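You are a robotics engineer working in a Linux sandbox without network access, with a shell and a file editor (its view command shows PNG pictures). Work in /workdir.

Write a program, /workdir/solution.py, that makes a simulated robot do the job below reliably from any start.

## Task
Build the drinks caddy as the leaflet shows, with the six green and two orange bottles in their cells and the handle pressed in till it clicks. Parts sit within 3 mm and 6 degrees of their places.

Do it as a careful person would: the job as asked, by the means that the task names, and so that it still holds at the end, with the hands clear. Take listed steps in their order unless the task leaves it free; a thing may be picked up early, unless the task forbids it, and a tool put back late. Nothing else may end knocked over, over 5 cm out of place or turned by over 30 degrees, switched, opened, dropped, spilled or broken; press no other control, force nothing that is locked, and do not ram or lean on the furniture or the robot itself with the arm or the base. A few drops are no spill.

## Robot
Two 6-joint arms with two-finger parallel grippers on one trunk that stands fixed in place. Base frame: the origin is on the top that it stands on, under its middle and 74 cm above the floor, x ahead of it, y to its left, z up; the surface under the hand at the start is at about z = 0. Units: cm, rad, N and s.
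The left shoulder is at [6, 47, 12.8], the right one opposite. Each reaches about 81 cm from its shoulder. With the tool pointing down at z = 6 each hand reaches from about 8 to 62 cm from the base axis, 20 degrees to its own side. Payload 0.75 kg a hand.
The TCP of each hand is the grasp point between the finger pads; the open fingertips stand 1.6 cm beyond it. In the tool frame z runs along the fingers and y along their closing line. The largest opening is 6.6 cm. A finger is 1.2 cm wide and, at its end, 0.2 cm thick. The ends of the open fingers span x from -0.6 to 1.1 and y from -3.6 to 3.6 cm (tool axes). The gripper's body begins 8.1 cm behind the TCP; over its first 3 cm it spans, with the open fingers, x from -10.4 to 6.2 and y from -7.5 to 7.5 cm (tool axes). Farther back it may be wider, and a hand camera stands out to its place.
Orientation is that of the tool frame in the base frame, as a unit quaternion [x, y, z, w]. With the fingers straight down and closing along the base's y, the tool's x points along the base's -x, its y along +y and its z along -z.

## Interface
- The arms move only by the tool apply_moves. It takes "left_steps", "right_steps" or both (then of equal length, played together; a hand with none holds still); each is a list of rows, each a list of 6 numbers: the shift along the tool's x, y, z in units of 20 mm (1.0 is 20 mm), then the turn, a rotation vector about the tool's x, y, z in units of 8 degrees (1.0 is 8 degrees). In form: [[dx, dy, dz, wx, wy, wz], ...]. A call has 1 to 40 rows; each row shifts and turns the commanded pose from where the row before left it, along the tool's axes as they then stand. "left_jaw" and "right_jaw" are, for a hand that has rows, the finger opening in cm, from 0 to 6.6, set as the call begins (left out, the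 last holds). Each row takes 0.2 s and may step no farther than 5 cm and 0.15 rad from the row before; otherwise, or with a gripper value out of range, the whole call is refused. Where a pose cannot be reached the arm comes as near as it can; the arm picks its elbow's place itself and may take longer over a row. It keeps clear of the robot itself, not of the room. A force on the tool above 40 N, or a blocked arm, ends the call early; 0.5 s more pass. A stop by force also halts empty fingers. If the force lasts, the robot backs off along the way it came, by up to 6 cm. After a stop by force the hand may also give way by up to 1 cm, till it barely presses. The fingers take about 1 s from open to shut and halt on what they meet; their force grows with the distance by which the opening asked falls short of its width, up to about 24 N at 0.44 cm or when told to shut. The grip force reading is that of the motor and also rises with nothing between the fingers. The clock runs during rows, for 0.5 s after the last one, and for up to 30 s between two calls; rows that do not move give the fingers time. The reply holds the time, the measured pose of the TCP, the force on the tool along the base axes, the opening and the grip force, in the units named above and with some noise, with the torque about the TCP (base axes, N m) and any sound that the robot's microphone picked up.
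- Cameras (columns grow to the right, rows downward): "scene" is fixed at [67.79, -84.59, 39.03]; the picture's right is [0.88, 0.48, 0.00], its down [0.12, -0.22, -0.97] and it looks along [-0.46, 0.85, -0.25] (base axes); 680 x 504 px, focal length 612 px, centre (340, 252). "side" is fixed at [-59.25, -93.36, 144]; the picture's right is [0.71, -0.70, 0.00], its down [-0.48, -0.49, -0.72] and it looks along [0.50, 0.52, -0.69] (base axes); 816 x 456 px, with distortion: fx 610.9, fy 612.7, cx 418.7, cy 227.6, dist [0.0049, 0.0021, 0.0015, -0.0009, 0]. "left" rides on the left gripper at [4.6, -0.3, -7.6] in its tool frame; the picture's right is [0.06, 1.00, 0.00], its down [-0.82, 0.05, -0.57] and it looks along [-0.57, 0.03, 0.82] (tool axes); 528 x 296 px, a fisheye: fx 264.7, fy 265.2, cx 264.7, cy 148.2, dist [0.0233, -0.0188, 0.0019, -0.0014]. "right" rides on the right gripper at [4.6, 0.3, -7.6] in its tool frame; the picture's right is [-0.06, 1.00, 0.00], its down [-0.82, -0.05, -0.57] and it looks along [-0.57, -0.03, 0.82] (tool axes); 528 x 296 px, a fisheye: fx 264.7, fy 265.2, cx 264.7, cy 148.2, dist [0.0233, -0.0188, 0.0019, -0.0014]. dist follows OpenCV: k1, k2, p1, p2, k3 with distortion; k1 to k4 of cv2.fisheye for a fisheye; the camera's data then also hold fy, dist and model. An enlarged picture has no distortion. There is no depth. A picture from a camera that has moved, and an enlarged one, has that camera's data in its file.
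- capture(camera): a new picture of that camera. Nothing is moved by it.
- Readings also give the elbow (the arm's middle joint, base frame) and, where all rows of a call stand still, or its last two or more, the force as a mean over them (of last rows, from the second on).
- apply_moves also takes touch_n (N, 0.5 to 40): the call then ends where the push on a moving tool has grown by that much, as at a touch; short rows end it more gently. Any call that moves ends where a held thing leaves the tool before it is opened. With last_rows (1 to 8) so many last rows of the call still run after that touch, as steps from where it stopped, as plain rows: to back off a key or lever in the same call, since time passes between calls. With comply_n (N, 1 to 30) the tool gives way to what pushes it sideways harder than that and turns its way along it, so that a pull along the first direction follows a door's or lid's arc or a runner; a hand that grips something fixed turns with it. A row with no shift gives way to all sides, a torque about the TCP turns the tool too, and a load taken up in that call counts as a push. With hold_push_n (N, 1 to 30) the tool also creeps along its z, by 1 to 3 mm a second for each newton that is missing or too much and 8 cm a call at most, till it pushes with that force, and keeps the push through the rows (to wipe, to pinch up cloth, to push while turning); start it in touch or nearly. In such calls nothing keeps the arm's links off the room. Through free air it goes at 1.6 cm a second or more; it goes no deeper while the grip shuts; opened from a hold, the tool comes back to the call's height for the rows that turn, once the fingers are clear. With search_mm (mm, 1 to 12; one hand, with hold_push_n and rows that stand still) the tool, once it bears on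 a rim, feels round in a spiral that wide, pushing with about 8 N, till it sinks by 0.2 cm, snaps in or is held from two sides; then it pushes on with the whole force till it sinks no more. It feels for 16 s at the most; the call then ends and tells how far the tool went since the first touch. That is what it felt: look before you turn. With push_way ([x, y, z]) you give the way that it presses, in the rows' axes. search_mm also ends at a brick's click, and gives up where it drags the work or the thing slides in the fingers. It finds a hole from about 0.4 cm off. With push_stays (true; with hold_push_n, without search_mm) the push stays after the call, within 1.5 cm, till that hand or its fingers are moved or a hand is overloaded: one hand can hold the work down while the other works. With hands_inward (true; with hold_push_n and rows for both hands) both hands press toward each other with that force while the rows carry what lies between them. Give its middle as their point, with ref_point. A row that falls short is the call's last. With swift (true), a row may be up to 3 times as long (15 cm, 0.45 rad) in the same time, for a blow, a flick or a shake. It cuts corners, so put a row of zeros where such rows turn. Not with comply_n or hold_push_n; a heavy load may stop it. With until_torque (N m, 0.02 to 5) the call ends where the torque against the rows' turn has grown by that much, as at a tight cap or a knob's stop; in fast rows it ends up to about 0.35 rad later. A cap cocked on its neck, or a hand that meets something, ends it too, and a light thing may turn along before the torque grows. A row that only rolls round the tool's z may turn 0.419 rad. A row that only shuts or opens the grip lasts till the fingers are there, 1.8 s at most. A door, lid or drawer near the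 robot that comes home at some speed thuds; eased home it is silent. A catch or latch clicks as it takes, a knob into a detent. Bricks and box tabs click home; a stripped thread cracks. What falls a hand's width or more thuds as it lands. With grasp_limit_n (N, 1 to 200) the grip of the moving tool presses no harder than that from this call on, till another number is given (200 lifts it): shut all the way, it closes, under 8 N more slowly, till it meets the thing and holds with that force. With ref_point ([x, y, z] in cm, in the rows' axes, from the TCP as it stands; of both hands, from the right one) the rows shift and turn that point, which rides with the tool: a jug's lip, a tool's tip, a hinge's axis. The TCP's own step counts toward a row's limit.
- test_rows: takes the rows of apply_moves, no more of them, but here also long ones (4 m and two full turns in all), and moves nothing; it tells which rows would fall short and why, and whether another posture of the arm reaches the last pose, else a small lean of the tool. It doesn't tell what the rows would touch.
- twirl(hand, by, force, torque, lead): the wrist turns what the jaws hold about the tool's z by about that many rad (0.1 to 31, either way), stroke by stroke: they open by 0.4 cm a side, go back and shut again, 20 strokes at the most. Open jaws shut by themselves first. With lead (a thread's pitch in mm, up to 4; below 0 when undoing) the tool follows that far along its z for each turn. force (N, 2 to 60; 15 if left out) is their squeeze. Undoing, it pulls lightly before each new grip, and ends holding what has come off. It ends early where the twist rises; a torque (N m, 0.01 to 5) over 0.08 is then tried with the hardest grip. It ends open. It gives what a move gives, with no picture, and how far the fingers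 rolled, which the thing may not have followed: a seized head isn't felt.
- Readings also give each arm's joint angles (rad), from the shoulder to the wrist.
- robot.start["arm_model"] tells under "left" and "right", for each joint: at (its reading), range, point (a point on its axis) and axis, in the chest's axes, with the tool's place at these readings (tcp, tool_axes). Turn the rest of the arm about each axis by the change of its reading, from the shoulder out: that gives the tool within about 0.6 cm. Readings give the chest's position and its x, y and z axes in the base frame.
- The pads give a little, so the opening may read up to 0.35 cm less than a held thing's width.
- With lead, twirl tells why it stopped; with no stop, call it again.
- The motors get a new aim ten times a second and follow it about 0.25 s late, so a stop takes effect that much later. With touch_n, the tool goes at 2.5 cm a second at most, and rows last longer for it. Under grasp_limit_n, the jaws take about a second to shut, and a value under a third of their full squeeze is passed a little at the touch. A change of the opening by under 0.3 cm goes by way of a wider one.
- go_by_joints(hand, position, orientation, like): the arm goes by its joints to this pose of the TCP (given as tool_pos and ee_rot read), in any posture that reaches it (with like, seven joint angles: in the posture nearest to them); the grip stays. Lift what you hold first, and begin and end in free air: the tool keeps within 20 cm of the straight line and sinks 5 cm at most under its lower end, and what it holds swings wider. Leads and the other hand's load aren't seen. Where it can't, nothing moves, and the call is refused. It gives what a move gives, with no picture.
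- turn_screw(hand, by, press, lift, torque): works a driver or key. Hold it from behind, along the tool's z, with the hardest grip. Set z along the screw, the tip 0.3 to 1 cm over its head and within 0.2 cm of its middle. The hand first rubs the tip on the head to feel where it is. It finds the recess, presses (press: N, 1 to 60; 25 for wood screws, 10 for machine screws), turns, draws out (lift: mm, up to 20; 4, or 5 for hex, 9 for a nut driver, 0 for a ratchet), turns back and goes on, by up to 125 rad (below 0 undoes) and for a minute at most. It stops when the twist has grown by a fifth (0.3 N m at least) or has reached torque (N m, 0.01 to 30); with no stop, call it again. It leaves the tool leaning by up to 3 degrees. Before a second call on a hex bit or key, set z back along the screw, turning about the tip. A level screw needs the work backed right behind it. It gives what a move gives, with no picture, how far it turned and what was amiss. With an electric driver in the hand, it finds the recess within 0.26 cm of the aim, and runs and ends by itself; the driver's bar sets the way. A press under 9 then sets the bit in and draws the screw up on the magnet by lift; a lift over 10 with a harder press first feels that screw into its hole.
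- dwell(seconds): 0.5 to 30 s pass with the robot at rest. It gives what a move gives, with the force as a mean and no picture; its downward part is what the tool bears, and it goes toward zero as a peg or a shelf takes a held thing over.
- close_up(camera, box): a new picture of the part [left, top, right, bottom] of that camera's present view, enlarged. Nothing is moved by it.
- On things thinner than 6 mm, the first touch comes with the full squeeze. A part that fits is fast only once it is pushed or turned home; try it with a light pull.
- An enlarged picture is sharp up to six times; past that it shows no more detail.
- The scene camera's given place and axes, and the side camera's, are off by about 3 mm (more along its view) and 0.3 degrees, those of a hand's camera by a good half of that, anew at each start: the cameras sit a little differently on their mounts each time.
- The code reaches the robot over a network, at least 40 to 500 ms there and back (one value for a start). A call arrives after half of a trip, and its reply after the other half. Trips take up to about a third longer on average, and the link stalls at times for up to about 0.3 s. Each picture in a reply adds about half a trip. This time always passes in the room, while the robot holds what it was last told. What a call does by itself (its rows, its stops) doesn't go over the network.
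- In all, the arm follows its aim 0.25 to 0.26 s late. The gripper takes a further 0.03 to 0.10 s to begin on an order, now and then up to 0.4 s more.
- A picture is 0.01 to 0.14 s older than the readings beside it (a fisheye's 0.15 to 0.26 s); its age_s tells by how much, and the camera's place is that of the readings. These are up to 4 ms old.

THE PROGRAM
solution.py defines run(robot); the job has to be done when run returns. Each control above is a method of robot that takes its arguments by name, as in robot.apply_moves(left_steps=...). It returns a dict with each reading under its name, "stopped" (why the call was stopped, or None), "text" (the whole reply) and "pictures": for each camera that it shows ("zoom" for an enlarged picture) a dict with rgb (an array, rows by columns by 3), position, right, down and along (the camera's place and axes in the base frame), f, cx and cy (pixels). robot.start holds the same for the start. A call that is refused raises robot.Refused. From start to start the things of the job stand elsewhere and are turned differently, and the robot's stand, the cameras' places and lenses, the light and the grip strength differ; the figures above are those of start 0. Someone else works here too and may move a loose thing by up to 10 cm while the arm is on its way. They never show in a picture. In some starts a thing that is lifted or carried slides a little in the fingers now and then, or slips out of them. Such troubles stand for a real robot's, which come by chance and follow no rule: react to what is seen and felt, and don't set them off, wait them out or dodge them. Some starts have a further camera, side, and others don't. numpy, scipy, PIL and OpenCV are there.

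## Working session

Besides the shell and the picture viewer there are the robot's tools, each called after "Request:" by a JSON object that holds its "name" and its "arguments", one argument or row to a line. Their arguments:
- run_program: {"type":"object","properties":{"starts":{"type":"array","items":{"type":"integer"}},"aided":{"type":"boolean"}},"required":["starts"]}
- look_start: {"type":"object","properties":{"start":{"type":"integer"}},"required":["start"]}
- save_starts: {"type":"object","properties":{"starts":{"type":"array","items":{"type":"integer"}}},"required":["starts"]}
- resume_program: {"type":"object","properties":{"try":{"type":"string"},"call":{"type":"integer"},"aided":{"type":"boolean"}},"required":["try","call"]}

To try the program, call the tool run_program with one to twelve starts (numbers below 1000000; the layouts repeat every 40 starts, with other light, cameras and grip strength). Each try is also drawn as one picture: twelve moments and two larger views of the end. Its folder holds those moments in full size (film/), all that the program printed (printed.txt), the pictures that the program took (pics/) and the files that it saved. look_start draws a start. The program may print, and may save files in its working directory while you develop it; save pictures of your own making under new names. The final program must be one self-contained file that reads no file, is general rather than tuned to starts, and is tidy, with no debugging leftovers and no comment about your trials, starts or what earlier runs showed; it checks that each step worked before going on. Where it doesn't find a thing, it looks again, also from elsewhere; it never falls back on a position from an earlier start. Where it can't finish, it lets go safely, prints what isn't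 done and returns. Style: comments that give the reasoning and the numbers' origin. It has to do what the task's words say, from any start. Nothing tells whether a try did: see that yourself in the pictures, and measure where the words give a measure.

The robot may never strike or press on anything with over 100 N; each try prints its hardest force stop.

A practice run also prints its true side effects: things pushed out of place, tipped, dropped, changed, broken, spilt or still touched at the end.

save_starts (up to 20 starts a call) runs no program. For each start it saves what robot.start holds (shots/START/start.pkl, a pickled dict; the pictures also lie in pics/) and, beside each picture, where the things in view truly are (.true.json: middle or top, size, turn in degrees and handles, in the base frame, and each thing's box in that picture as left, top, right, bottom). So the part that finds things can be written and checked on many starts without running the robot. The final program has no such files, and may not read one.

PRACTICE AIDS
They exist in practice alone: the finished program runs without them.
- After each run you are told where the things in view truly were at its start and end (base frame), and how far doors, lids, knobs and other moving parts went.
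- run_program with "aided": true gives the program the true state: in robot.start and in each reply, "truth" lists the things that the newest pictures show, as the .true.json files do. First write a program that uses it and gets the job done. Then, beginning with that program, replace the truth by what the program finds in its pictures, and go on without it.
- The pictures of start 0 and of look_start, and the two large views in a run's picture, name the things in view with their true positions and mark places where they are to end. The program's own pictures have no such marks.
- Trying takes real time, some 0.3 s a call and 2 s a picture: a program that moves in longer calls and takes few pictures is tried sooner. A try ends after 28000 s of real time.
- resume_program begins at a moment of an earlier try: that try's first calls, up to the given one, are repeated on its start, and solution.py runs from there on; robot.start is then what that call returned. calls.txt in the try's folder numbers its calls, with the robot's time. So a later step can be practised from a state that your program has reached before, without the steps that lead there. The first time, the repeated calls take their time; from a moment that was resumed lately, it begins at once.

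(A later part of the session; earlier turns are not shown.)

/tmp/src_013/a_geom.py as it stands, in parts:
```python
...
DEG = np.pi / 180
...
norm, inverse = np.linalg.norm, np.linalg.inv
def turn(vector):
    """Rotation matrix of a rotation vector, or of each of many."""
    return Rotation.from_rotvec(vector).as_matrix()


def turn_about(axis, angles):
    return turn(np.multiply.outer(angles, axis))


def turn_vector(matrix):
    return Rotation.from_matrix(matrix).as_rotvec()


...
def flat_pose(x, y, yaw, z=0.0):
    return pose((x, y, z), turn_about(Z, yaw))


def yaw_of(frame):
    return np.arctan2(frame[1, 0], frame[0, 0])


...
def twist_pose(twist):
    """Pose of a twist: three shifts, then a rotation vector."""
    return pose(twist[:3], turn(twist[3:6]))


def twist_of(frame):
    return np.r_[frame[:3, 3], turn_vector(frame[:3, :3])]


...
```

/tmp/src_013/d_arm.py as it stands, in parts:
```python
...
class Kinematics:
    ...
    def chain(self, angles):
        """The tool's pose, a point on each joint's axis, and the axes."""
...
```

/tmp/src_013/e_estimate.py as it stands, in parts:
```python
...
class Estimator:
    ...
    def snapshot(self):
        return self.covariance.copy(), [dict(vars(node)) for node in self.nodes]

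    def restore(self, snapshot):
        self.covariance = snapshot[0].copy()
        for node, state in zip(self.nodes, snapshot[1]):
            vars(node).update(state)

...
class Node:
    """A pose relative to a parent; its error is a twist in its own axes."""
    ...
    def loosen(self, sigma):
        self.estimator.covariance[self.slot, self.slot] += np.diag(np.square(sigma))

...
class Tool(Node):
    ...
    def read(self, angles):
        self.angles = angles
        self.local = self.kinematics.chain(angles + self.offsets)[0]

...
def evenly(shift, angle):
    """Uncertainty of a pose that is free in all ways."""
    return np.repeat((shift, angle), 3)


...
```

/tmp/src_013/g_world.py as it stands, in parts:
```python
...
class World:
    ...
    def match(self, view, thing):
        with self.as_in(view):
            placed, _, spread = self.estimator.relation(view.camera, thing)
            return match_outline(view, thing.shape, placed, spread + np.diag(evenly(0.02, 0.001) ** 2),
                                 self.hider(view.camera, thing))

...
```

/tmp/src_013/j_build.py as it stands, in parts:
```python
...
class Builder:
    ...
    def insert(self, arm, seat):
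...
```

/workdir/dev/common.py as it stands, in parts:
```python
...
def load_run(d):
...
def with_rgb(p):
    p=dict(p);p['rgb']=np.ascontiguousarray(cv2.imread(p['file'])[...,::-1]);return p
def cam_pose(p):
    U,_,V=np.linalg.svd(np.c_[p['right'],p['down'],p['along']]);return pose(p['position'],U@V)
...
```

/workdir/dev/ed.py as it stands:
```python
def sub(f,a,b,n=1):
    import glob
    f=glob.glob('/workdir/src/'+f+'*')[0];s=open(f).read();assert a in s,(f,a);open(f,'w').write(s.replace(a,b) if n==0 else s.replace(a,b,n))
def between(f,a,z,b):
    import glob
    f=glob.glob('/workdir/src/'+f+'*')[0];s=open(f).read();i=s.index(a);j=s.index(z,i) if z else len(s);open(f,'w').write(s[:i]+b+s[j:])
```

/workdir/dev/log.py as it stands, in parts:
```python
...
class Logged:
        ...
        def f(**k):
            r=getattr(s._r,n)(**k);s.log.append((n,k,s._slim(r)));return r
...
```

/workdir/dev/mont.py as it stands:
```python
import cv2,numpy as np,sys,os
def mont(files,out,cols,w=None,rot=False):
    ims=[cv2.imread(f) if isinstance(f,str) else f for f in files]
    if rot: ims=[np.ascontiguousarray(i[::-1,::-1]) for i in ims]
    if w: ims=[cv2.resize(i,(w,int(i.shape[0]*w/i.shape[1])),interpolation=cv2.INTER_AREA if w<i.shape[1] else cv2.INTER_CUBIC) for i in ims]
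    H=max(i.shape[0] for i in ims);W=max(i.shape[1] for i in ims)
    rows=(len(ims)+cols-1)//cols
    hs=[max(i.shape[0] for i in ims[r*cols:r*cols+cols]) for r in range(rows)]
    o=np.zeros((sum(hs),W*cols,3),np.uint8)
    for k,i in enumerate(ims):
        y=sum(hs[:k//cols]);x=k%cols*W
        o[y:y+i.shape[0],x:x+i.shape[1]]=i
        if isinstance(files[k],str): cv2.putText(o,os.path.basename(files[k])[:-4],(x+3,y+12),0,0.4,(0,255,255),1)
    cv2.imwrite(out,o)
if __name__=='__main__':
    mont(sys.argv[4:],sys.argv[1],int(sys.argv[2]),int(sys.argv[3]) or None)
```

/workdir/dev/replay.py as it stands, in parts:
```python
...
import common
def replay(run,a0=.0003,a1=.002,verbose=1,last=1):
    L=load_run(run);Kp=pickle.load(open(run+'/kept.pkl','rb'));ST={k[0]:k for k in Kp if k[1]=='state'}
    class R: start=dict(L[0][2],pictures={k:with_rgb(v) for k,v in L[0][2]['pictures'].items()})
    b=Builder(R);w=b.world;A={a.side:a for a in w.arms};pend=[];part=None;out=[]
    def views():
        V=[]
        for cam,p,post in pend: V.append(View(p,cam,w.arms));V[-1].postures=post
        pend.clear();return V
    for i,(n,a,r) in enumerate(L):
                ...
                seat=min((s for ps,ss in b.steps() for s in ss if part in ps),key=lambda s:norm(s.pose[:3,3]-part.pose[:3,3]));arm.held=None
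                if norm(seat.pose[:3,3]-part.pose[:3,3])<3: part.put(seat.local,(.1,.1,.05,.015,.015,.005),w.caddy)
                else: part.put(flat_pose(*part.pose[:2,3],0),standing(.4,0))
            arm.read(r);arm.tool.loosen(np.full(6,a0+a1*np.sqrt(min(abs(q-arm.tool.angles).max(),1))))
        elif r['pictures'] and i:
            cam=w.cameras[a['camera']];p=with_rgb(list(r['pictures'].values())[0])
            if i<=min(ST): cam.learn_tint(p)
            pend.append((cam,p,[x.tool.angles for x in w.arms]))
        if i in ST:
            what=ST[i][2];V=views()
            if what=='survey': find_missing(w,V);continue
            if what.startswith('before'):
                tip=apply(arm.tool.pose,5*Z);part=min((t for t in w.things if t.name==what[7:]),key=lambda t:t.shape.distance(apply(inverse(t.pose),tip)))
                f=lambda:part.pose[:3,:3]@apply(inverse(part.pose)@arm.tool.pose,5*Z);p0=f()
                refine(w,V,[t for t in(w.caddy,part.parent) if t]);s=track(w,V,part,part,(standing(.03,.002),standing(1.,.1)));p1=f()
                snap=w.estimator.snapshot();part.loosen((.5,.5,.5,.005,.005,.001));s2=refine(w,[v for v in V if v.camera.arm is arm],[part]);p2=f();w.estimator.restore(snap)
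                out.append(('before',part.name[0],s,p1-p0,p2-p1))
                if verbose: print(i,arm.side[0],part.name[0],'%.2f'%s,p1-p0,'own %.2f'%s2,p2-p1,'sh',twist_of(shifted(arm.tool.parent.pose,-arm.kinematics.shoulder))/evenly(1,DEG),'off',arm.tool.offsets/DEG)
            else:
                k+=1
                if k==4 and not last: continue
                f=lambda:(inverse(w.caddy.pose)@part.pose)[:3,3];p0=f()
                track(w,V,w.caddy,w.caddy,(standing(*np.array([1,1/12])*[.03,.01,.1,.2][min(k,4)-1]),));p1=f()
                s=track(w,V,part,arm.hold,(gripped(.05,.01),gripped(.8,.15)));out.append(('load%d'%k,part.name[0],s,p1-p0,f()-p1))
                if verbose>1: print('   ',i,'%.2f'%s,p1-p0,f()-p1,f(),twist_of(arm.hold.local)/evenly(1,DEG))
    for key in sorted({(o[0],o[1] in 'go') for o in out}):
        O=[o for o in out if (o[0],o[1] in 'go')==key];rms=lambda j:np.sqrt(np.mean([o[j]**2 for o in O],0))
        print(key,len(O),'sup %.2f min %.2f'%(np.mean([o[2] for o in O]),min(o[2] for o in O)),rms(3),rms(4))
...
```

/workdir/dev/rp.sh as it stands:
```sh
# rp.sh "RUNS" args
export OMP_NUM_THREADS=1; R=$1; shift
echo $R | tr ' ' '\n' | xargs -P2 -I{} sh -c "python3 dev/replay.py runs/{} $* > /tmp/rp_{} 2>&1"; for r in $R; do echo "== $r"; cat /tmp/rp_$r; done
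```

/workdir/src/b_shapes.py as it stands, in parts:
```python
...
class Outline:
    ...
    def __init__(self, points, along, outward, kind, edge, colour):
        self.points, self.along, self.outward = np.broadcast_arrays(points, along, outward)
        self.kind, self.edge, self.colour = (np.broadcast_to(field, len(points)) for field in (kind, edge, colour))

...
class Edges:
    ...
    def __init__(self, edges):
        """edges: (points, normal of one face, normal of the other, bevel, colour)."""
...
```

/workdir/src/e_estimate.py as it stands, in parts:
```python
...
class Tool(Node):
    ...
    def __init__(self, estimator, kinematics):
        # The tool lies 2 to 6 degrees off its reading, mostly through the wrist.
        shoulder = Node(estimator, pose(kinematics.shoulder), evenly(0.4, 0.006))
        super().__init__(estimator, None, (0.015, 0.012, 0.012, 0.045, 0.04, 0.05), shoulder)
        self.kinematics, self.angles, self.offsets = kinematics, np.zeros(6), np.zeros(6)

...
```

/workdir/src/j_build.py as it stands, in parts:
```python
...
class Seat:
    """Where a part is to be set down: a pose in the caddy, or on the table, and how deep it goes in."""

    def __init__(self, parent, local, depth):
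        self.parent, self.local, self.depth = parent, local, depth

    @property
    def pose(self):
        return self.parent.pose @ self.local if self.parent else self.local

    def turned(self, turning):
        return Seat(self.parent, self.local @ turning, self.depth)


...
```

```bash
cd /workdir && export OMP_NUM_THREADS=1 && cat > /tmp/e.py <<'EOF'
import sys;sys.path.insert(0,'dev')
from ed import *
sub('e_','''    @property
    def pose(self):''','''    def fade(self, share, sigma):
        """Keeps only a share of an error that wanders about zero with this spread."""
        self.local = twist_pose(share * twist_of(self.local))
        self.estimator.covariance[self.slot] *= share
        self.estimator.covariance[:, self.slot] *= share
        self.loosen(np.sqrt(1 - share ** 2) * sigma)

    @property
    def pose(self):''')
sub('e_','''        super().__init__(estimator, None, (0.015, 0.012, 0.012, 0.045, 0.04, 0.05), shoulder)
''','''        flex = Node(estimator, pose(), evenly(0, 0), shoulder)
        super().__init__(estimator, None, (0.015, 0.012, 0.012, 0.045, 0.04, 0.05), flex)
''')
EOF
python3 /tmp/e.py; sed -i 's/def replay(run,a0=.0003,a1=.002,/def replay(run,a0=0,a1=.0005,fs=.2,fa=.005,fl=.5,f0=.005,/; s/^\(.*\)arm.read(r);arm.tool.loosen/\1arm.read(r);arm.tool.parent.fade(np.exp(-f0-abs(q-arm.tool.angles).max()\/fl),evenly(fs,fa));arm.tool.loosen/; s/shifted(arm.tool.parent.pose,/shifted(arm.tool.parent.parent.pose,/' dev/replay.py; sed -i "s/if verbose>1: print/if verbose>2 or verbose>1 and k==1: print/" dev/replay.py;  sh dev/rp.sh "013_start0 013_start1" verbose=2 | cut -c1-170
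```

```text
== 013_start0
37 l l 0.70 [-0.39  0.04 -0.03] own 0.76 [0.01 0.02 0.03] sh [ 0.2   0.17 -0.21 -0.03  0.18  0.09] off [ 0.83  0.03 -1.02 -2.78  2.44  4.52]
    46 0.71 [-0.   -0.07 -0.08] [0.23 0.   0.25] [-0.04 -0.1   9.57] [ 0.02  0.01 -0.01  0.07  0.13 -0.09]
75 l s 0.79 [-0.14 -0.04  0.08] own 0.80 [ 0.02 -0.08 -0.18] sh [ 0.16  0.35 -0.18 -0.02  0.15  0.12] off [ 0.84 -0.01 -0.87 -2.76  2.31  4.56]
    84 0.76 [ 0.02 -0.11  0.12] [-0.07  0.03  0.21] [-6.69  0.03  9.4 ] [ 0.11  0.02 -0.07 -0.65 -0.43 -0.31]
112 l s 0.72 [-0.19 -0.07  0.  ] own 0.79 [-0.03 -0.09 -0.17] sh [ 0.06  0.46 -0.05  0.01  0.19  0.18] off [ 0.84  0.01 -0.82 -2.74  2.33  4.51]
    121 0.71 [ 0.06 -0.07 -0.07] [-0.04  0.01  0.32] [-0.28 -0.15  9.66] [ 0.06  0.03 -0.17 -0.04 -0.01 -0.28]
149 l s 0.70 [ 0.05 -0.31 -0.23] own 0.76 [-0.02  0.09  0.31] sh [ 0.11 -0.38  0.06 -0.06  0.25  0.3 ] off [ 0.76  0.02 -0.75 -2.77  2.28  4.57]
    159 0.66 [ 0.08 -0.05 -0.08] [-0.02  0.18 -0.11] [ 6.39 -0.34  9.31] [-0.03  0.03  0.18  0.41 -0.42  0.03]
187 r g 0.62 [ 0.01  0.01 -0.03] own 0.00 [0. 0. 0.] sh [-0.49 -2.03 -0.04  0.05 -0.04  0.69] off [-1.33  0.21 -1.07  2.34  0.64 -2.77]
    195 0.61 [-0.    0.01  0.02] [0.74 0.18 0.36] [ 3.69  3.18 11.46] [ 0.15 -0.    0.86 -1.35 -0.03  1.6 ]
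225 r g 0.62 [-0.07  0.   -0.03] own 0.00 [0. 0. 0.] sh [-0.51 -1.99 -0.02  0.14  0.06  0.73] off [-1.38  0.21 -1.09  2.36  0.63 -2.56]
    234 0.65 [ 0.02 -0.01 -0.01] [-0.79 -0.59 -0.12] [-4.32 -2.84 10.82] [ 0.83  0.01  0.26  1.89 -0.06 -2.23]
262 r g 0.70 [-0.    0.03 -0.  ] own 0.00 [0. 0. 0.] sh [-0.51 -2.03  0.02  0.05 -0.04  0.67] off [-1.36  0.23 -1.04  2.32  0.62 -2.84]
    273 0.67 [-0.01  0.02 -0.01] [-0.18 -0.25  0.1 ] [-3.96  2.12 10.64] [ 0.21 -0.    0.71  0.5   0.25 -0.42]
306 l g 0.59 [ 0.17 -0.25 -0.17] own 0.49 [ 0.   -0.01  0.02] sh [ 0.14 -1.24  0.13 -0.07  0.23  0.31] off [ 0.53 -0.01 -0.6  -2.75  2.16  4.64]
    315 0.61 [-0.13 -0.09 -0.04] [-0.14 -0.04 -0.1 ] [ 2.91 -3.07 10.75] [-0.05  0.02 -0.25  0.41 -0.72 -0.07]
343 l g 0.73 [ 0.    0.01 -0.01] own 0.00 [0. 0. 0.] sh [ 0.14 -1.25  0.11 -0.05  0.23  0.32] off [ 0.53 -0.03 -0.6  -2.76  2.14  4.62]
    352 0.76 [ 0.   -0.02 -0.04] [ 0.25  0.03 -0.17] [ 9.83 -3.17 10.64] [ 0.01 -0.02  0.06 -0.31  0.8   0.26]
384 l g 0.67 [ 0.14 -0.2  -0.1 ] own 0.53 [-0.01 -0.02  0.  ] sh [ 0.12 -1.27  0.09 -0.05  0.24  0.32] off [ 0.55 -0.04 -0.56 -2.78  2.08  4.63]
    394 0.66 [-0.09 -0.1  -0.1 ] [ 0.01  0.15 -0.09] [ 9.92  3.29 10.55] [ 0.02 -0.    0.03  0.48  0.17 -0.18]
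426 r o 0.54 [-0.05  0.06 -0.01] own 0.55 [-0.02  0.   -0.01] sh [-0.57 -2.14  0.15  0.06  0.02  0.48] off [-1.18  0.28 -0.72  2.38  0.5  -2.95]
    438 0.55 [ 0.01 -0.05  0.12] [ 0.04  0.23 -0.16] [-9.34 -2.76 10.84] [ 0.17 -0.02  1.06 -0.57 -0.22  0.32]
470 r o 0.53 [-0.    0.01 -0.03] own 0.00 [0. 0. 0.] sh [-0.66 -2.14  0.16  0.12  0.07  0.53] off [-1.26  0.31 -0.7   2.4   0.48 -2.91]
    480 0.54 [-0.06 -0.18  0.12] [ 0.1   0.28 -0.06] [-9.49  3.44 10.82] [-0.22 -0.01  0.84 -0.69 -0.71  0.38]
513 l h 0.63 [-0.09  0.31  0.15] own 0.48 [ 0.12 -0.48 -0.11] sh [ 0.02 -1.35  0.23 -0.02  0.3   0.88] off [ 0.11 -0.05 -0.45 -2.83  2.    4.78]
    522 0.60 [ 0.05 -0.04  0.04] [ 0.22 -0.68  0.2 ] [ 0.45 -0.2   9.74] [-0.39  0.02 -0.29 -0.9  -0.47  1.5 ]
('before', False) 5 sup 0.71 min 0.63 [0.21 0.2  0.13] [0.05 0.23 0.18]
('before', True) 8 sup 0.63 min 0.53 [0.08 0.12 0.07] [0.01 0.01 0.01]
('load1', False) 5 sup 0.69 min 0.60 [0.05 0.07 0.08] [0.14 0.31 0.23]
('load1', True) 8 sup 0.63 min 0.54 [0.06 0.08 0.07] [0.4  0.27 0.17]
('load2', False) 5 sup 0.69 min 0.61 [0.03 0.02 0.04] [0.02 0.03 0.02]
('load2', True) 8 sup 0.62 min 0.55 [0.02 0.02 0.04] [0.08 0.03 0.05]
('load3', False) 5 sup 0.67 min 0.59 [0.03 0.01 0.04] [0.1  0.04 0.08]
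('load3', True) 8 sup 0.58 min 0.48 [0.04 0.03 0.09] [0.14 0.08 0.09]
('load4', False) 5 sup 0.68 min 0.57 [0.08 0.02 0.05] [0.2  0.06 0.06]
('load4', True) 8 sup 0.55 min 0.35 [0.05 0.02 0.28] [0.4  0.26 0.07]
== 013_start1
35 l l 0.67 [0.24 0.02 0.18] own 0.74 [0.03 0.01 0.03] sh [ 0.12  0.37  0.01  0.09 -0.43  0.11] off [ 0.65  0.51  0.42 -2.08  0.67  2.39]
    44 0.70 [-0.02  0.04  0.11] [ 0.11 -0.    0.16] [-0.1  -0.04  9.5 ] [-0.13  0.   -0.05  0.09 -0.03  0.12]
71 l s 0.62 [ 0.27 -0.04  0.1 ] own 0.75 [-0.   -0.09  0.06] sh [-0.27  0.3  -0.01  0.05 -0.47  0.09] off [ 0.91  0.46  0.45 -2.09  0.65  2.38]
    80 0.70 [-0.05  0.06  0.25] [-0.01 -0.07  0.2 ] [-6.48 -0.1   9.33] [ 0.03  0.02 -0.02  0.03 -0.58 -0.18]
107 l s 0.59 [ 0.24 -0.01  0.08] own 0.67 [0.02 0.02 0.03] sh [-0.5   0.1   0.02 -0.03 -0.53  0.08] off [ 0.91  0.45  0.41 -2.1   0.64  2.35]
    118 0.69 [-0.06  0.05  0.15] [-0.02  0.01  0.13] [-0.21 -0.13  9.58] [ 0.14  0.03 -0.2   0.35 -0.28 -0.1 ]
149 l s 0.70 [-0.14  0.07  0.07] own 0.77 [-0.01 -0.16 -0.09] sh [-0.66 -0.01  0.06  0.01 -0.54  0.09] off [ 0.88  0.44  0.41 -2.08  0.65  2.36]
    158 0.72 [-0.12  0.03  0.07] [-0.03  0.14  0.21] [6.29 0.08 9.5 ] [ 0.08  0.   -0.17  0.02  0.31 -0.13]
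185 r g 0.51 [-0.03  0.03 -0.02] own 0.00 [0. 0. 0.] sh [-0.23 -0.18  0.07 -0.28 -0.07 -0.25] off [ 1.26  0.01 -0.24 -2.48  1.52 -0.67]
    193 0.65 [-0.03  0.02  0.04] [ 0.15 -0.12  0.04] [ 9.55  2.87 10.89] [-0.18  0.   -0.05  0.3  -1.08 -0.25]
224 r g 0.61 [ 0.03  0.15 -0.2 ] own 0.60 [-0.01 -0.01 -0.01] sh [-0.23 -0.2   0.07 -0.27 -0.04 -0.26] off [ 1.28  0.01 -0.23 -2.48  1.53 -0.7 ]
    232 0.69 [ 0.05 -0.02 -0.02] [ 0.12 -0.04  0.08] [ 3.27 -3.1  10.96] [-0.03  0.    0.23  0.06 -0.17 -0.04]
259 r g 0.68 [-0.04 -0.   -0.02] own 0.00 [0. 0. 0.] sh [-0.21 -0.27  0.03 -0.25 -0.04 -0.26] off [ 1.18  0.   -0.23 -2.47  1.53 -0.69]
    267 0.59 [-0.    0.01 -0.  ] [-0.3  -0.03  0.14] [ 2.76  3.09 10.65] [ 0.32 -0.    0.1   0.61 -0.17 -0.35]
297 r g 0.62 [ 0.06  0.02 -0.23] own 0.53 [-0.01 -0.   -0.02] sh [-0.12 -0.56  0.04 -0.24  0.08 -0.24] off [ 1.03 -0.01 -0.24 -2.47  1.52 -0.79]
    306 0.69 [-0.06  0.09  0.18] [ 0.14 -0.01 -0.24] [-3.   -3.1  10.84] [ 0.1   0.02  0.31  0.04  0.1  -0.01]
336 r g 0.54 [-0.08  0.13 -0.09] own 0.51 [-0.    0.   -0.01] sh [-0.14 -0.65  0.01 -0.24  0.11 -0.23] off [ 0.94 -0.04 -0.23 -2.44  1.49 -0.77]
    345 0.44 [0.05 0.02 1.53] [-0.48  0.3  -0.49] [-3.65  3.65 11.8 ] [ 0.06  0.01  0.43 -0.85  0.38  0.15]
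375 l g 0.58 [ 0.   -0.02 -0.02] own 0.00 [0. 0. 0.] sh [ 0.19 -0.64  0.09 -0.09 -0.61  0.53] off [-0.09  0.51  0.54 -2.14  0.81  2.19]
    383 0.66 [-0.    0.    0.01] [ 0.02  0.23 -0.62] [ 9.78 -2.54 10.08] [ 0.25  0.    0.32  0.23  0.49 -0.13]
416 r o 0.45 [-0.05  0.11 -0.49] own 0.40 [-0.    0.01 -0.01] sh [-0.08 -0.79  0.03 -0.18 -0.04 -0.22] off [ 0.87 -0.13 -0.26 -2.46  1.51 -0.82]
    425 0.46 [ 0.05  0.03 -0.1 ] [-0.15 -0.04 -0.15] [-9.73 -2.95 10.53] [-0.    0.01 -0.35  0.52 -0.27 -0.09]
456 r o 0.42 [-0.03  0.1  -0.13] own 0.30 [0. 0. 0.] sh [-0.12 -0.77 -0.   -0.2  -0.05 -0.19] off [ 0.82 -0.1  -0.26 -2.45  1.53 -0.8 ]
    466 0.51 [ 0.12 -0.03 -0.2 ] [-0.    0.05  0.1 ] [-9.58  3.4  10.76] [ 0.    0.03  0.09 -0.05  0.53 -0.  ]
498 r h 0.48 [ 0.09 -0.07 -0.18] own 0.42 [0.04 0.47 0.04] sh [-0.17 -0.74 -0.02 -0.22 -0.03 -0.26] off [ 0.93 -0.1  -0.28 -2.43  1.52 -0.79]
    507 0.54 [-0.01  0.03  0.01] [-0.1  -0.02 -0.04] [-0.02  0.12  9.77] [0.19 0.   0.06 0.16 0.47 0.21]
('before', False) 5 sup 0.61 min 0.48 [0.21 0.05 0.13] [0.02 0.22 0.05]
('before', True) 8 sup 0.55 min 0.42 [0.05 0.09 0.21] [0.   0.   0.01]
('load1', False) 5 sup 0.67 min 0.54 [0.06 0.04 0.15] [0.07 0.07 0.16]
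('load1', True) 8 sup 0.59 min 0.44 [0.06 0.04 0.55] [0.22 0.14 0.3 ]
('load2', False) 5 sup 0.69 min 0.53 [0.04 0.03 0.04] [0.02 0.04 0.05]
('load2', True) 8 sup 0.57 min 0.44 [0.05 0.03 0.11] [0.05 0.06 0.11]
('load3', False) 5 sup 0.70 min 0.55 [0.05 0.03 0.04] [0.05 0.02 0.02]
('load3', True) 8 sup 0.56 min 0.48 [0.08 0.06 0.1 ] [0.25 0.15 0.38]
('load4', False) 5 sup 0.64 min 0.55 [0.08 0.18 0.15] [0.15 0.12 0.13]
('load4', True) 8 sup 0.51 min 0.46 [0.13 0.04 0.13] [0.39 0.25 0.12]
```

```bash
cd /workdir && export OMP_NUM_THREADS=1 && python3 - <<'EOF'
s=open('dev/replay.py').read()
s=s.replace("verbose=1,last=1):","verbose=1,last=1,dump=0):\n    M=[];way={}")
s=s.replace("        if i in ST:\n","""        if n=='apply_moves': d=arm.tool.angles-q;way[arm.side]=np.clip(way.get(arm.side,0)+d/.004,-1,1)
        if dump and i-1 in ST:
            for v in V:
                for t in (w.caddy,w.rack,w.stand,w.handle,*w.greens,*w.oranges):
                    if t.parent and not(t is w.handle and t.parent is w.stand): continue
                    snap=w.estimator.snapshot();t.loosen(evenly(.15,.005));m=w.match(v,t);w.estimator.restore(snap);c=v.camera
                    if m and m.support>.55 and m.count>(70 if 'bottle' not in t.name else 35):
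                        M.append(dict(i=i-1,what=what,k=k if what[0]=='l' else 0,cam=c.name,t=w.things.index(t),placed=m.placed,info=m.information,pull=m.pull,P=t.pose,C=c.local,sup=m.support,n=m.count,
                          **(dict(q=v.postures[w.arms.index(c.arm)],mass=masses[c.name],way=ways[c.name],off=c.arm.tool.offsets) if c.arm else {})))
        if i in ST:
            ways=dict(way);masses={a.side:a.held.handling.mass if a.held else 0 for a in w.arms}
""")
s=s.replace("    for key in sorted(","    if dump: pickle.dump(M,open(run+'/matches.pkl','wb'))\n    for key in sorted(")
open('dev/replay.py','w').write(s)
EOF
sh dev/rp.sh "013_start0 013_start1" verbose=0 dump=1 a0=.0003 a1=.002 fs=0 fa=0 | head -3
cat > dev/bundle.py <<'EOF'
"""bundle.py RUN extras...: batch fit of the arm errors to the dumped matches"""
from common import *
from scipy.optimize import least_squares
run=sys.argv[1];M=pickle.load(open(run+'/matches.pkl','rb'));L=load_run(run)
class R: start=dict(L[0][2],pictures={k:with_rgb(v) for k,v in L[0][2]['pictures'].items()})
w=World(R);M=[m for m in M if not(m['k']>=3 and m.get('mass'))]
tp=lambda t:pose(t[...,:3],turn(t[...,3:]));tw=lambda F:np.c_[F[:,:3,3],turn_vector(F[:,:3,:3])]
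ep=lambda m:(m['t'],sum(1 for i in KS if i<=m['i']) if m['t']==0 else sum(1 for i in BS[:4] if i<m['i']) if m['t']==1 else 0)
KS=sorted({m['i'] for m in M if m['k']>=3});BS=sorted({m['i'] for m in M if m['what'][0]=='b'})
E=sorted({ep(m) for m in M});ei=np.array([E.index(ep(m)) for m in M]);P0=np.array([[m['P'] for m in M if ep(m)==e][0] for e in E])
P0=np.array([flat_pose(*P[:2,3],yaw_of(P),.8*(e[0]==3)) for P,e in zip(P0,E)])
PL=inverse(np.array([m['placed'] for m in M]));S=[];o=[]
for m in M: v,U=np.linalg.eigh(m['info']);v=np.maximum(v,1e-6);S.append((U*np.sqrt(v)).T);o.append((U/np.sqrt(v)).T@m['pull'])
S=np.array(S);o=np.array(o);cam=np.array([m['cam'] for m in M]);D={}
for a in w.arms:
    ms=[m for m in M if m['cam']==a.side];q=np.array([m['q'] for m in ms]);T,p,ax=a.kinematics.chain(q)
    hand,load=(np.cross(ax,T[:,:3,3]-b*T[:,:3,2]-p)[...,2].T for b in(10,0))
    D[a.side]=dict(q=q,sag=hand/40,load=load/40*np.array([m['mass'] for m in ms])[:,None]/.3,way=np.array([m['way']*(m['what']!='survey') for m in ms]),gain=q-q.mean(0),sign=np.tanh(hand),sin=np.sin(q),cos=np.cos(q))
def fit(ex):
    sig={}
    for n,c in w.cameras.items():
        sig[n+' mount']=evenly(.15,.004) if c.arm else np.array((.35,.35,.8,.006,.006,.006))
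        if 'f' in ex: sig[n+' f']=np.array([.02])
        if c.arm:
            sig[n+' sh']=evenly(.4,.006);sig[n+' off']=np.full(6,.05)
            for e in ex:
                if e!='f': sig[n+' '+e]=np.full(3,.5) if e=='len' else np.full(6,.015)
    sig['things']=np.tile([2,2,.1],len(E));sig['lean']=np.array([.02]);cut=np.cumsum([len(v) for v in sig.values()]);sv=np.concatenate(list(sig.values()))
    def res(x,full=False):
        p=dict(zip(sig,np.split(x*sv,cut)));t=p['things'].reshape(-1,3);P=(P0@pose(t*[1,1,0],turn_about(Z,t[:,2])@turn_about(X,np.array([e[0]==3 for e in E])*p['lean'])))[ei];C=np.zeros_like(P);f=np.ones((len(P),3))
        for n,c in w.cameras.items():
            F=c.local@tp(p[n+' mount']);f[cam==n,2]+=p.get(n+' f',0)
            if c.arm:
                K=c.arm.kinematics;d=D[n];l=K.upper,K.fore,K.hand;K.upper,K.fore,K.hand=l+p.get(n+' len',np.zeros(3))
                F=pose(K.shoulder)@tp(p[n+' sh'])@K.chain(d['q']+p[n+' off']+sum(d[e]*p[n+' '+e] for e in ex if e in d))[0]@F;K.upper,K.fore,K.hand=l
            C[cam==n]=F
        G=inverse(C)@P;G[:,:3,3]*=f;r=np.einsum('nij,nj->ni',S,tw(PL@G))-o;n2=(r**2).sum(1)
        if full: return p,n2
        return np.r_[(r*np.sqrt(np.log1p(n2/12)*12/n2)[:,None]).ravel(),x]
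    s=least_squares(res,0*sv,max_nfev=25);p,n2=res(s.x,1)
    print(ex,'cost %.0f'%(2*s.cost),len(M),' '.join('%s %.1f/%.0f'%(n,np.median(n2[cam==n]),np.percentile(n2[cam==n],90)) for n in w.cameras))
    for k in p:
        if k.split()[-1] in (ex or ['sh','off','mount']): print('    ',k,p[k]*100 if k.endswith(' f') else p[k] if len(p[k])==3 else p[k]/(evenly(1,DEG) if k[-2:] in('sh','nt') else DEG))
for ex in sys.argv[2:]: fit([e for e in ex.split(',') if e!='-'])
EOF
for r in 0 1; do python3 dev/bundle.py runs/013_start$r - sag load way gain len f > /tmp/b$r 2>&1 & done; wait; cat /tmp/b0 /tmp/b1
```

```text
== 013_start0
('before', False) 5 sup 0.63 min 0.52 [0.24 0.18 0.17] [0.03 0.1  0.14]
('before', True) 8 sup 0.61 min 0.52 [0.08 0.11 0.11] [0.03 0.05 0.08]
[] cost 9531 747 scene 15.0/31 right 140.3/4940 left 48.9/473 side 4.2/11
     scene mount [-0.08  0.3  -0.06  0.13  0.12  0.17]
     right mount [ 0.02  0.   -0.17  0.04  0.13  0.07]
     right sh [ 0.13 -0.11 -0.24  0.78 -0.67 -0.01]
     right off [-0.42  0.96  0.02  2.57 -0.08 -2.76]
     left mount [-0.1   0.18 -0.02  0.02 -0.1  -0.01]
     left sh [ 0.33  0.37 -0.04 -0.41  0.08  0.01]
     left off [ 0.9   0.02  0.09 -2.73  1.77  4.43]
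     side mount [ 0.05 -0.04 -0.25 -0.28 -0.04 -0.24]
['sag'] cost 9317 747 scene 15.2/32 right 126.5/4499 left 40.7/587 side 4.2/11
     right sag [ 0.    0.31  0.44  1.74 -0.53  0.  ]
     left sag [ 0.   -0.03 -0.69 -0.44  2.08  0.  ]
['load'] cost 9489 747 scene 15.2/31 right 154.1/5021 left 53.2/484 side 4.2/11
     right load [-0.    0.12 -0.13  0.67  0.36 -0.  ]
     left load [-0.    0.01 -0.05  0.32  0.18  0.  ]
['way'] cost 8245 747 scene 15.0/31 right 36.4/2390 left 37.5/341 side 4.3/11
     right way [0.29 0.38 0.57 0.04 0.15 0.17]
     left way [ 0.04 -0.07  0.07  0.01  0.07  0.04]
['gain'] cost 9001 747 scene 15.0/31 right 153.8/1167 left 46.0/448 side 4.2/11
     right gain [0.48 0.92 1.16 0.94 0.14 0.44]
     left gain [-0.11 -0.04  0.01 -0.26  0.01  0.03]
['len'] cost 9274 747 scene 15.1/31 right 188.6/3056 left 33.3/537 side 4.2/11
     right len [0.46 0.35 0.07]
     left len [-0.04  0.11 -0.07]
['f'] cost 9428 747 scene 13.6/29 right 149.7/4544 left 49.7/469 side 4.4/12
     scene f [0.74]
     right f [-0.07]
     left f [0.09]
     side f [0.19]
[] cost 7286 671 scene 8.4/32 right 21.5/806 left 46.0/1119 side 6.7/20
     scene mount [-0.09 -0.02  0.02  0.01 -0.29 -0.21]
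     right mount [-0.05 -0.09 -0.01  0.11  0.22  0.16]
     right sh [ 0.02  0.08 -0.   -0.1  -0.07  0.01]
     right off [ 0.73  0.31 -0.27 -2.31  1.33 -0.89]
     left mount [ 0.07 -0.05 -0.   -0.58  0.06  0.04]
     left sh [ 0.07 -0.04 -0.09  0.67 -0.38  0.01]
     left off [ 0.69 -0.12  0.05 -1.95  1.42  2.05]
     side mount [-0.1  -0.1  -0.48 -0.43 -0.05  0.02]
['sag'] cost 6806 671 scene 8.4/33 right 20.0/684 left 35.6/493 side 6.8/20
     right sag [-0.    0.23  0.68  0.5  -1.29 -0.  ]
     left sag [ 0.    0.28  2.72 -2.71  0.78  0.  ]
['load'] cost 7178 671 scene 8.4/32 right 20.9/760 left 33.9/1098 side 6.6/21
     right load [ 0.    0.06 -0.06 -0.92 -0.85  0.  ]
     left load [ 0.    1.5  -1.02 -1.   -0.04 -0.  ]
['way'] cost 6663 671 scene 8.6/32 right 21.8/259 left 30.6/472 side 6.9/20
     right way [ 0.09  0.26  0.24  0.09  0.   -0.06]
     left way [ 0.13  0.19  0.34 -0.06 -0.02 -0.16]
['gain'] cost 6833 671 scene 8.5/33 right 20.2/680 left 30.6/424 side 6.8/20
     right gain [-0.04 -0.14  0.04  0.2   0.1  -0.01]
     left gain [-0.25 -0.28  0.05 -0.84 -0.1  -0.23]
['len'] cost 7252 671 scene 8.5/32 right 21.8/801 left 43.7/1150 side 6.4/21
     right len [0.03 0.09 0.08]
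     left len [-0.05  0.04  0.06]
['f'] cost 6937 671 scene 6.5/21 right 20.9/921 left 39.5/1042 side 5.7/15
     scene f [2.72]
     right f [0.56]
     left f [-0.55]
     side f [3.67]
```

```bash
cd /workdir && export OMP_NUM_THREADS=1 && cat > /tmp/t.py <<'EOF'
import sys;sys.path.insert(0,'dev')
from common import *
L=load_run('runs/013_start1');T={}
rd=lambda r,s:pose(r[s+'_tool_pos'],Rotation.from_quat(r[s+'_ee_rot']).as_matrix())
print(list(L[412][2]),list(L[414][2]),L[414][2]['text'],{k:v for k,v in L[414][2]['pictures']['zoom'].items()})
mount={s:inverse(rd(L[0][2],s))@cam_pose(L[0][2]['pictures'][s]) for s in('left','right')}
for i,(n,a,r) in enumerate(L):
    for s in('left','right'):
        if s+'_tool_pos' in r: T[s]=rd(r,s)
    s=a.get('camera')
    if s in T and (i<30 or 370<i<435): p=list(r['pictures'].values())[0];print(i,s[0],p['position']-(T[s]@mount[s])[:3,3],end='; ')
print();print([(i,L[i][2]['right_tool_pos']) for i in range(372,412) if 'right_tool_pos' in L[i][2]][:6])
EOF
python3 /tmp/t.py
```

```text
['stopped', 'text', 't', 'left_tool_pos', 'left_ee_rot', 'left_ft_force', 'left_torque', 'left_width', 'left_finger_force', 'left_joint angles', 'left_elbow', 'right_tool_pos', 'right_ee_rot', 'right_ft_force', 'right_torque', 'right_width', 'right_finger_force', 'right_joint angles', 'right_elbow', "right joints allow a turn about the tool's z of", 'chest position', 'chest axes', 'truth', 'pictures'] ['stopped', 'text', '3.31 times; it has an f, cx and cy of its own', 'truth', 'pictures'] 3.31 times; it has an f, cx and cy of its own {'position': array([ 37.84, -27.1 ,  25.92]), 'right': array([-0.64,  0.76,  0.05]), 'down': array([0.56, 0.42, 0.72]), 'along': array([ 0.53,  0.49, -0.69]), 'f': 875.8, 'cx': 278.1, 'cy': 554.7, 'age_s': 0.221,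 'file': 'runs/013_start1/pics/462_zoom.png'}
6 l [0.02 0.02 0.  ]; 8 l [ 0.07 -0.07 -0.  ]; 10 l [ 0.03 -0.03 -0.01]; 12 l [ 0.08 -0.07 -0.03]; 14 l [ 0.07 -0.02 -0.05]; 16 l [-0.01  0.01 -0.  ]; 18 r [ 0.02 -0.    0.  ]; 20 r [ 0.04 -0.03 -0.02]; 22 r [-0.01 -0.02  0.  ]; 24 r [ 0.03 -0.02 -0.  ]; 26 r [ 0.01 -0.05  0.  ]; 28 r [-0.02 -0.05  0.01]; 382 r [-0.   -0.   -0.02]; 387 r [ 0.01 -0.01 -0.03]; 388 l [-0.03  0.01 -0.06]; 396 r [0.02 0.01 0.03]; 397 l [-0.01 -0.01 -0.01]; 406 r [ 0.03  0.02 -0.02]; 407 l [-0.02  0.02 -0.01]; 414 r [ 0.01 -0.01  0.02]; 415 l [-0.06 -0.01 -0.01]; 423 r [ 0.04  0.05 -0.02]; 424 l [-0.05  0.01 -0.03]; 429 r [0.02 0.   0.03]; 430 l [-0.04  0.01 -0.03]; 
[(372, [39.45, -13.98, 28.73]), (373, [39.46, -14.03, 28.94]), (376, [39.47, -14.03, 28.99]), (377, [39.47, -14.03, 29.04]), (378, [39.47, -14.03, 29.08]), (379, [39.46, -14.04, 29.12])]
```

```bash
cd /workdir && export OMP_NUM_THREADS=1 && sed -i 's/arm.read(r);arm.tool.parent.fade/[x.read(r) for x in w.arms];arm.tool.parent.fade/' dev/replay.py && sh dev/rp.sh "013_start0 013_start1" verbose=0 dump=1 a0=.0002 a1=.001 fs=0 fa=0; for r in 0 1; do python3 dev/bundle.py runs/013_start$r - sag load way gain len f > /tmp/b$r 2>&1 & done; wait; cat /tmp/b0 /tmp/b1
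```

```text
== 013_start0
('before', False) 5 sup 0.68 min 0.55 [0.12 0.05 0.12] [0.22 0.19 0.13]
('before', True) 8 sup 0.63 min 0.54 [0.05 0.07 0.06] [0.03 0.06 0.07]
('load1', False) 5 sup 0.69 min 0.60 [0.06 0.11 0.05] [0.23 0.29 0.18]
('load1', True) 8 sup 0.63 min 0.54 [0.06 0.05 0.04] [0.36 0.31 0.11]
('load2', False) 5 sup 0.69 min 0.62 [0.02 0.02 0.03] [0.02 0.03 0.02]
('load2', True) 8 sup 0.61 min 0.54 [0.02 0.02 0.02] [0.07 0.06 0.03]
('load3', False) 5 sup 0.68 min 0.60 [0.02 0.01 0.02] [0.1  0.05 0.02]
('load3', True) 8 sup 0.59 min 0.50 [0.02 0.03 0.02] [0.13 0.09 0.03]
('load4', False) 5 sup 0.68 min 0.58 [0.05 0.02 0.03] [0.16 0.06 0.03]
('load4', True) 8 sup 0.57 min 0.48 [0.03 0.01 0.04] [0.37 0.26 0.04]
== 013_start1
('before', False) 5 sup 0.61 min 0.48 [0.16 0.12 0.05] [0.02 0.23 0.11]
('before', True) 8 sup 0.55 min 0.41 [0.06 0.03 0.09] [0.03 0.02 0.06]
('load1', False) 5 sup 0.67 min 0.57 [0.06 0.07 0.02] [0.03 0.04 0.08]
('load1', True) 8 sup 0.61 min 0.46 [0.02 0.03 0.04] [0.12 0.15 0.25]
('load2', False) 5 sup 0.69 min 0.55 [0.03 0.02 0.03] [0.02 0.04 0.02]
('load2', True) 8 sup 0.60 min 0.48 [0.02 0.03 0.02] [0.07 0.04 0.03]
('load3', False) 5 sup 0.70 min 0.57 [0.04 0.03 0.03] [0.05 0.03 0.02]
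('load3', True) 8 sup 0.57 min 0.50 [0.04 0.02 0.04] [0.11 0.08 0.14]
('load4', False) 5 sup 0.64 min 0.56 [0.03 0.03 0.02] [0.15 0.07 0.02]
('load4', True) 8 sup 0.53 min 0.46 [0.04 0.03 0.05] [0.36 0.19 0.04]
[] cost 6232 755 scene 14.0/32 right 12.2/67 left 24.7/63 side 4.8/12
     scene mount [-0.05  0.31 -0.14  0.13  0.09  0.16]
     right mount [ 0.21 -0.02 -0.02 -0.14 -0.01 -0.08]
     right sh [-0.18 -0.15  0.03  0.17 -0.21 -0.01]
     right off [-0.61  0.2   0.15  2.36 -0.05 -2.83]
     left mount [-0.06  0.14  0.01 -0.01 -0.17 -0.07]
     left sh [ 0.26  0.27  0.05 -0.19  0.19  0.01]
     left off [ 0.93 -0.21  0.16 -2.68  1.72  4.42]
     side mount [ 0.09 -0.07 -0.3  -0.29 -0.04 -0.26]
['sag'] cost 6159 755 scene 14.5/32 right 10.3/62 left 20.4/61 side 4.9/11
     right sag [-0.    0.03 -0.07 -0.07 -0.45 -0.  ]
     left sag [ 0.    0.08 -0.15  0.16  0.85 -0.  ]
['load'] cost 6210 755 scene 13.9/32 right 10.8/65 left 23.4/60 side 4.9/11
     right load [-0.   -0.09  0.11  0.4   0.09  0.  ]
     left load [-0.   -0.04 -0.01  0.32  0.2  -0.  ]
['way'] cost 6124 755 scene 14.4/32 right 10.0/55 left 20.2/62 side 5.0/11
     right way [-0.01 -0.01  0.05 -0.01  0.03 -0.06]
     left way [-0.01 -0.02  0.01 -0.    0.02 -0.  ]
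['gain'] cost 6146 755 scene 14.0/32 right 10.1/58 left 22.0/58 side 4.9/11
     right gain [-0.1  -0.18 -0.1   0.03 -0.06 -0.01]
     left gain [ 0.   -0.09 -0.02 -0.12  0.05  0.02]
['len'] cost 6149 755 scene 14.0/32 right 11.9/65 left 19.2/64 side 4.8/11
     right len [-0.05  0.01 -0.03]
     left len [-0.05  0.09 -0.08]
['f'] cost 6139 755 scene 14.1/30 right 12.8/63 left 23.8/55 side 5.0/11
     scene f [0.59]
     right f [0.03]
     left f [0.14]
     side f [-0.2]
[] cost 5792 669 scene 9.0/33 right 20.1/68 left 22.2/79 side 7.1/19
     scene mount [-0.1  -0.08  0.14  0.01 -0.27 -0.2 ]
     right mount [ 0.03 -0.06  0.03 -0.02  0.21  0.13]
     right sh [ 0.14  0.14  0.01 -0.32  0.24  0.01]
     right off [ 0.73  0.   -0.37 -2.4   1.59 -0.83]
     left mount [ 0.2   0.11  0.1  -0.1  -0.02 -0.04]
     left sh [ 0.09  0.11  0.04  0.04 -0.28  0.01]
     left off [ 0.63  0.42 -0.03 -1.97  1.15  2.16]
     side mount [-0.07 -0.18 -0.39 -0.42 -0.04  0.05]
['sag'] cost 5756 669 scene 8.9/33 right 19.5/67 left 18.9/73 side 7.0/19
     right sag [ 0.    0.08 -0.22 -0.39 -0.13 -0.  ]
     left sag [ 0.    0.05 -0.32 -1.11 -0.7  -0.  ]
['load'] cost 5786 669 scene 9.0/33 right 18.9/63 left 22.0/78 side 7.1/19
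     right load [ 0.   -0.03  0.01  0.35 -0.39 -0.  ]
     left load [-0.    0.   -0.04  0.11  0.27  0.  ]
['way'] cost 5735 669 scene 8.9/33 right 18.1/59 left 19.2/82 side 7.1/19
     right way [ 0.    0.02  0.04  0.01  0.01 -0.05]
     left way [-0.01  0.03  0.02  0.    0.01  0.1 ]
['gain'] cost 5712 669 scene 8.9/33 right 16.5/63 left 18.1/77 side 7.0/20
     right gain [-0.1  -0.02  0.06  0.07  0.01 -0.08]
     left gain [ 0.02 -0.02  0.06 -0.05 -0.11  0.04]
['len'] cost 5780 669 scene 8.9/33 right 20.5/68 left 21.0/74 side 7.1/19
     right len [0.01 0.02 0.06]
     left len [-0.07  0.04  0.02]
['f'] cost 5480 669 scene 7.2/26 right 19.4/67 left 21.7/78 side 6.3/16
     scene f [2.43]
     right f [0.53]
     left f [-0.3]
     side f [3.13]
```

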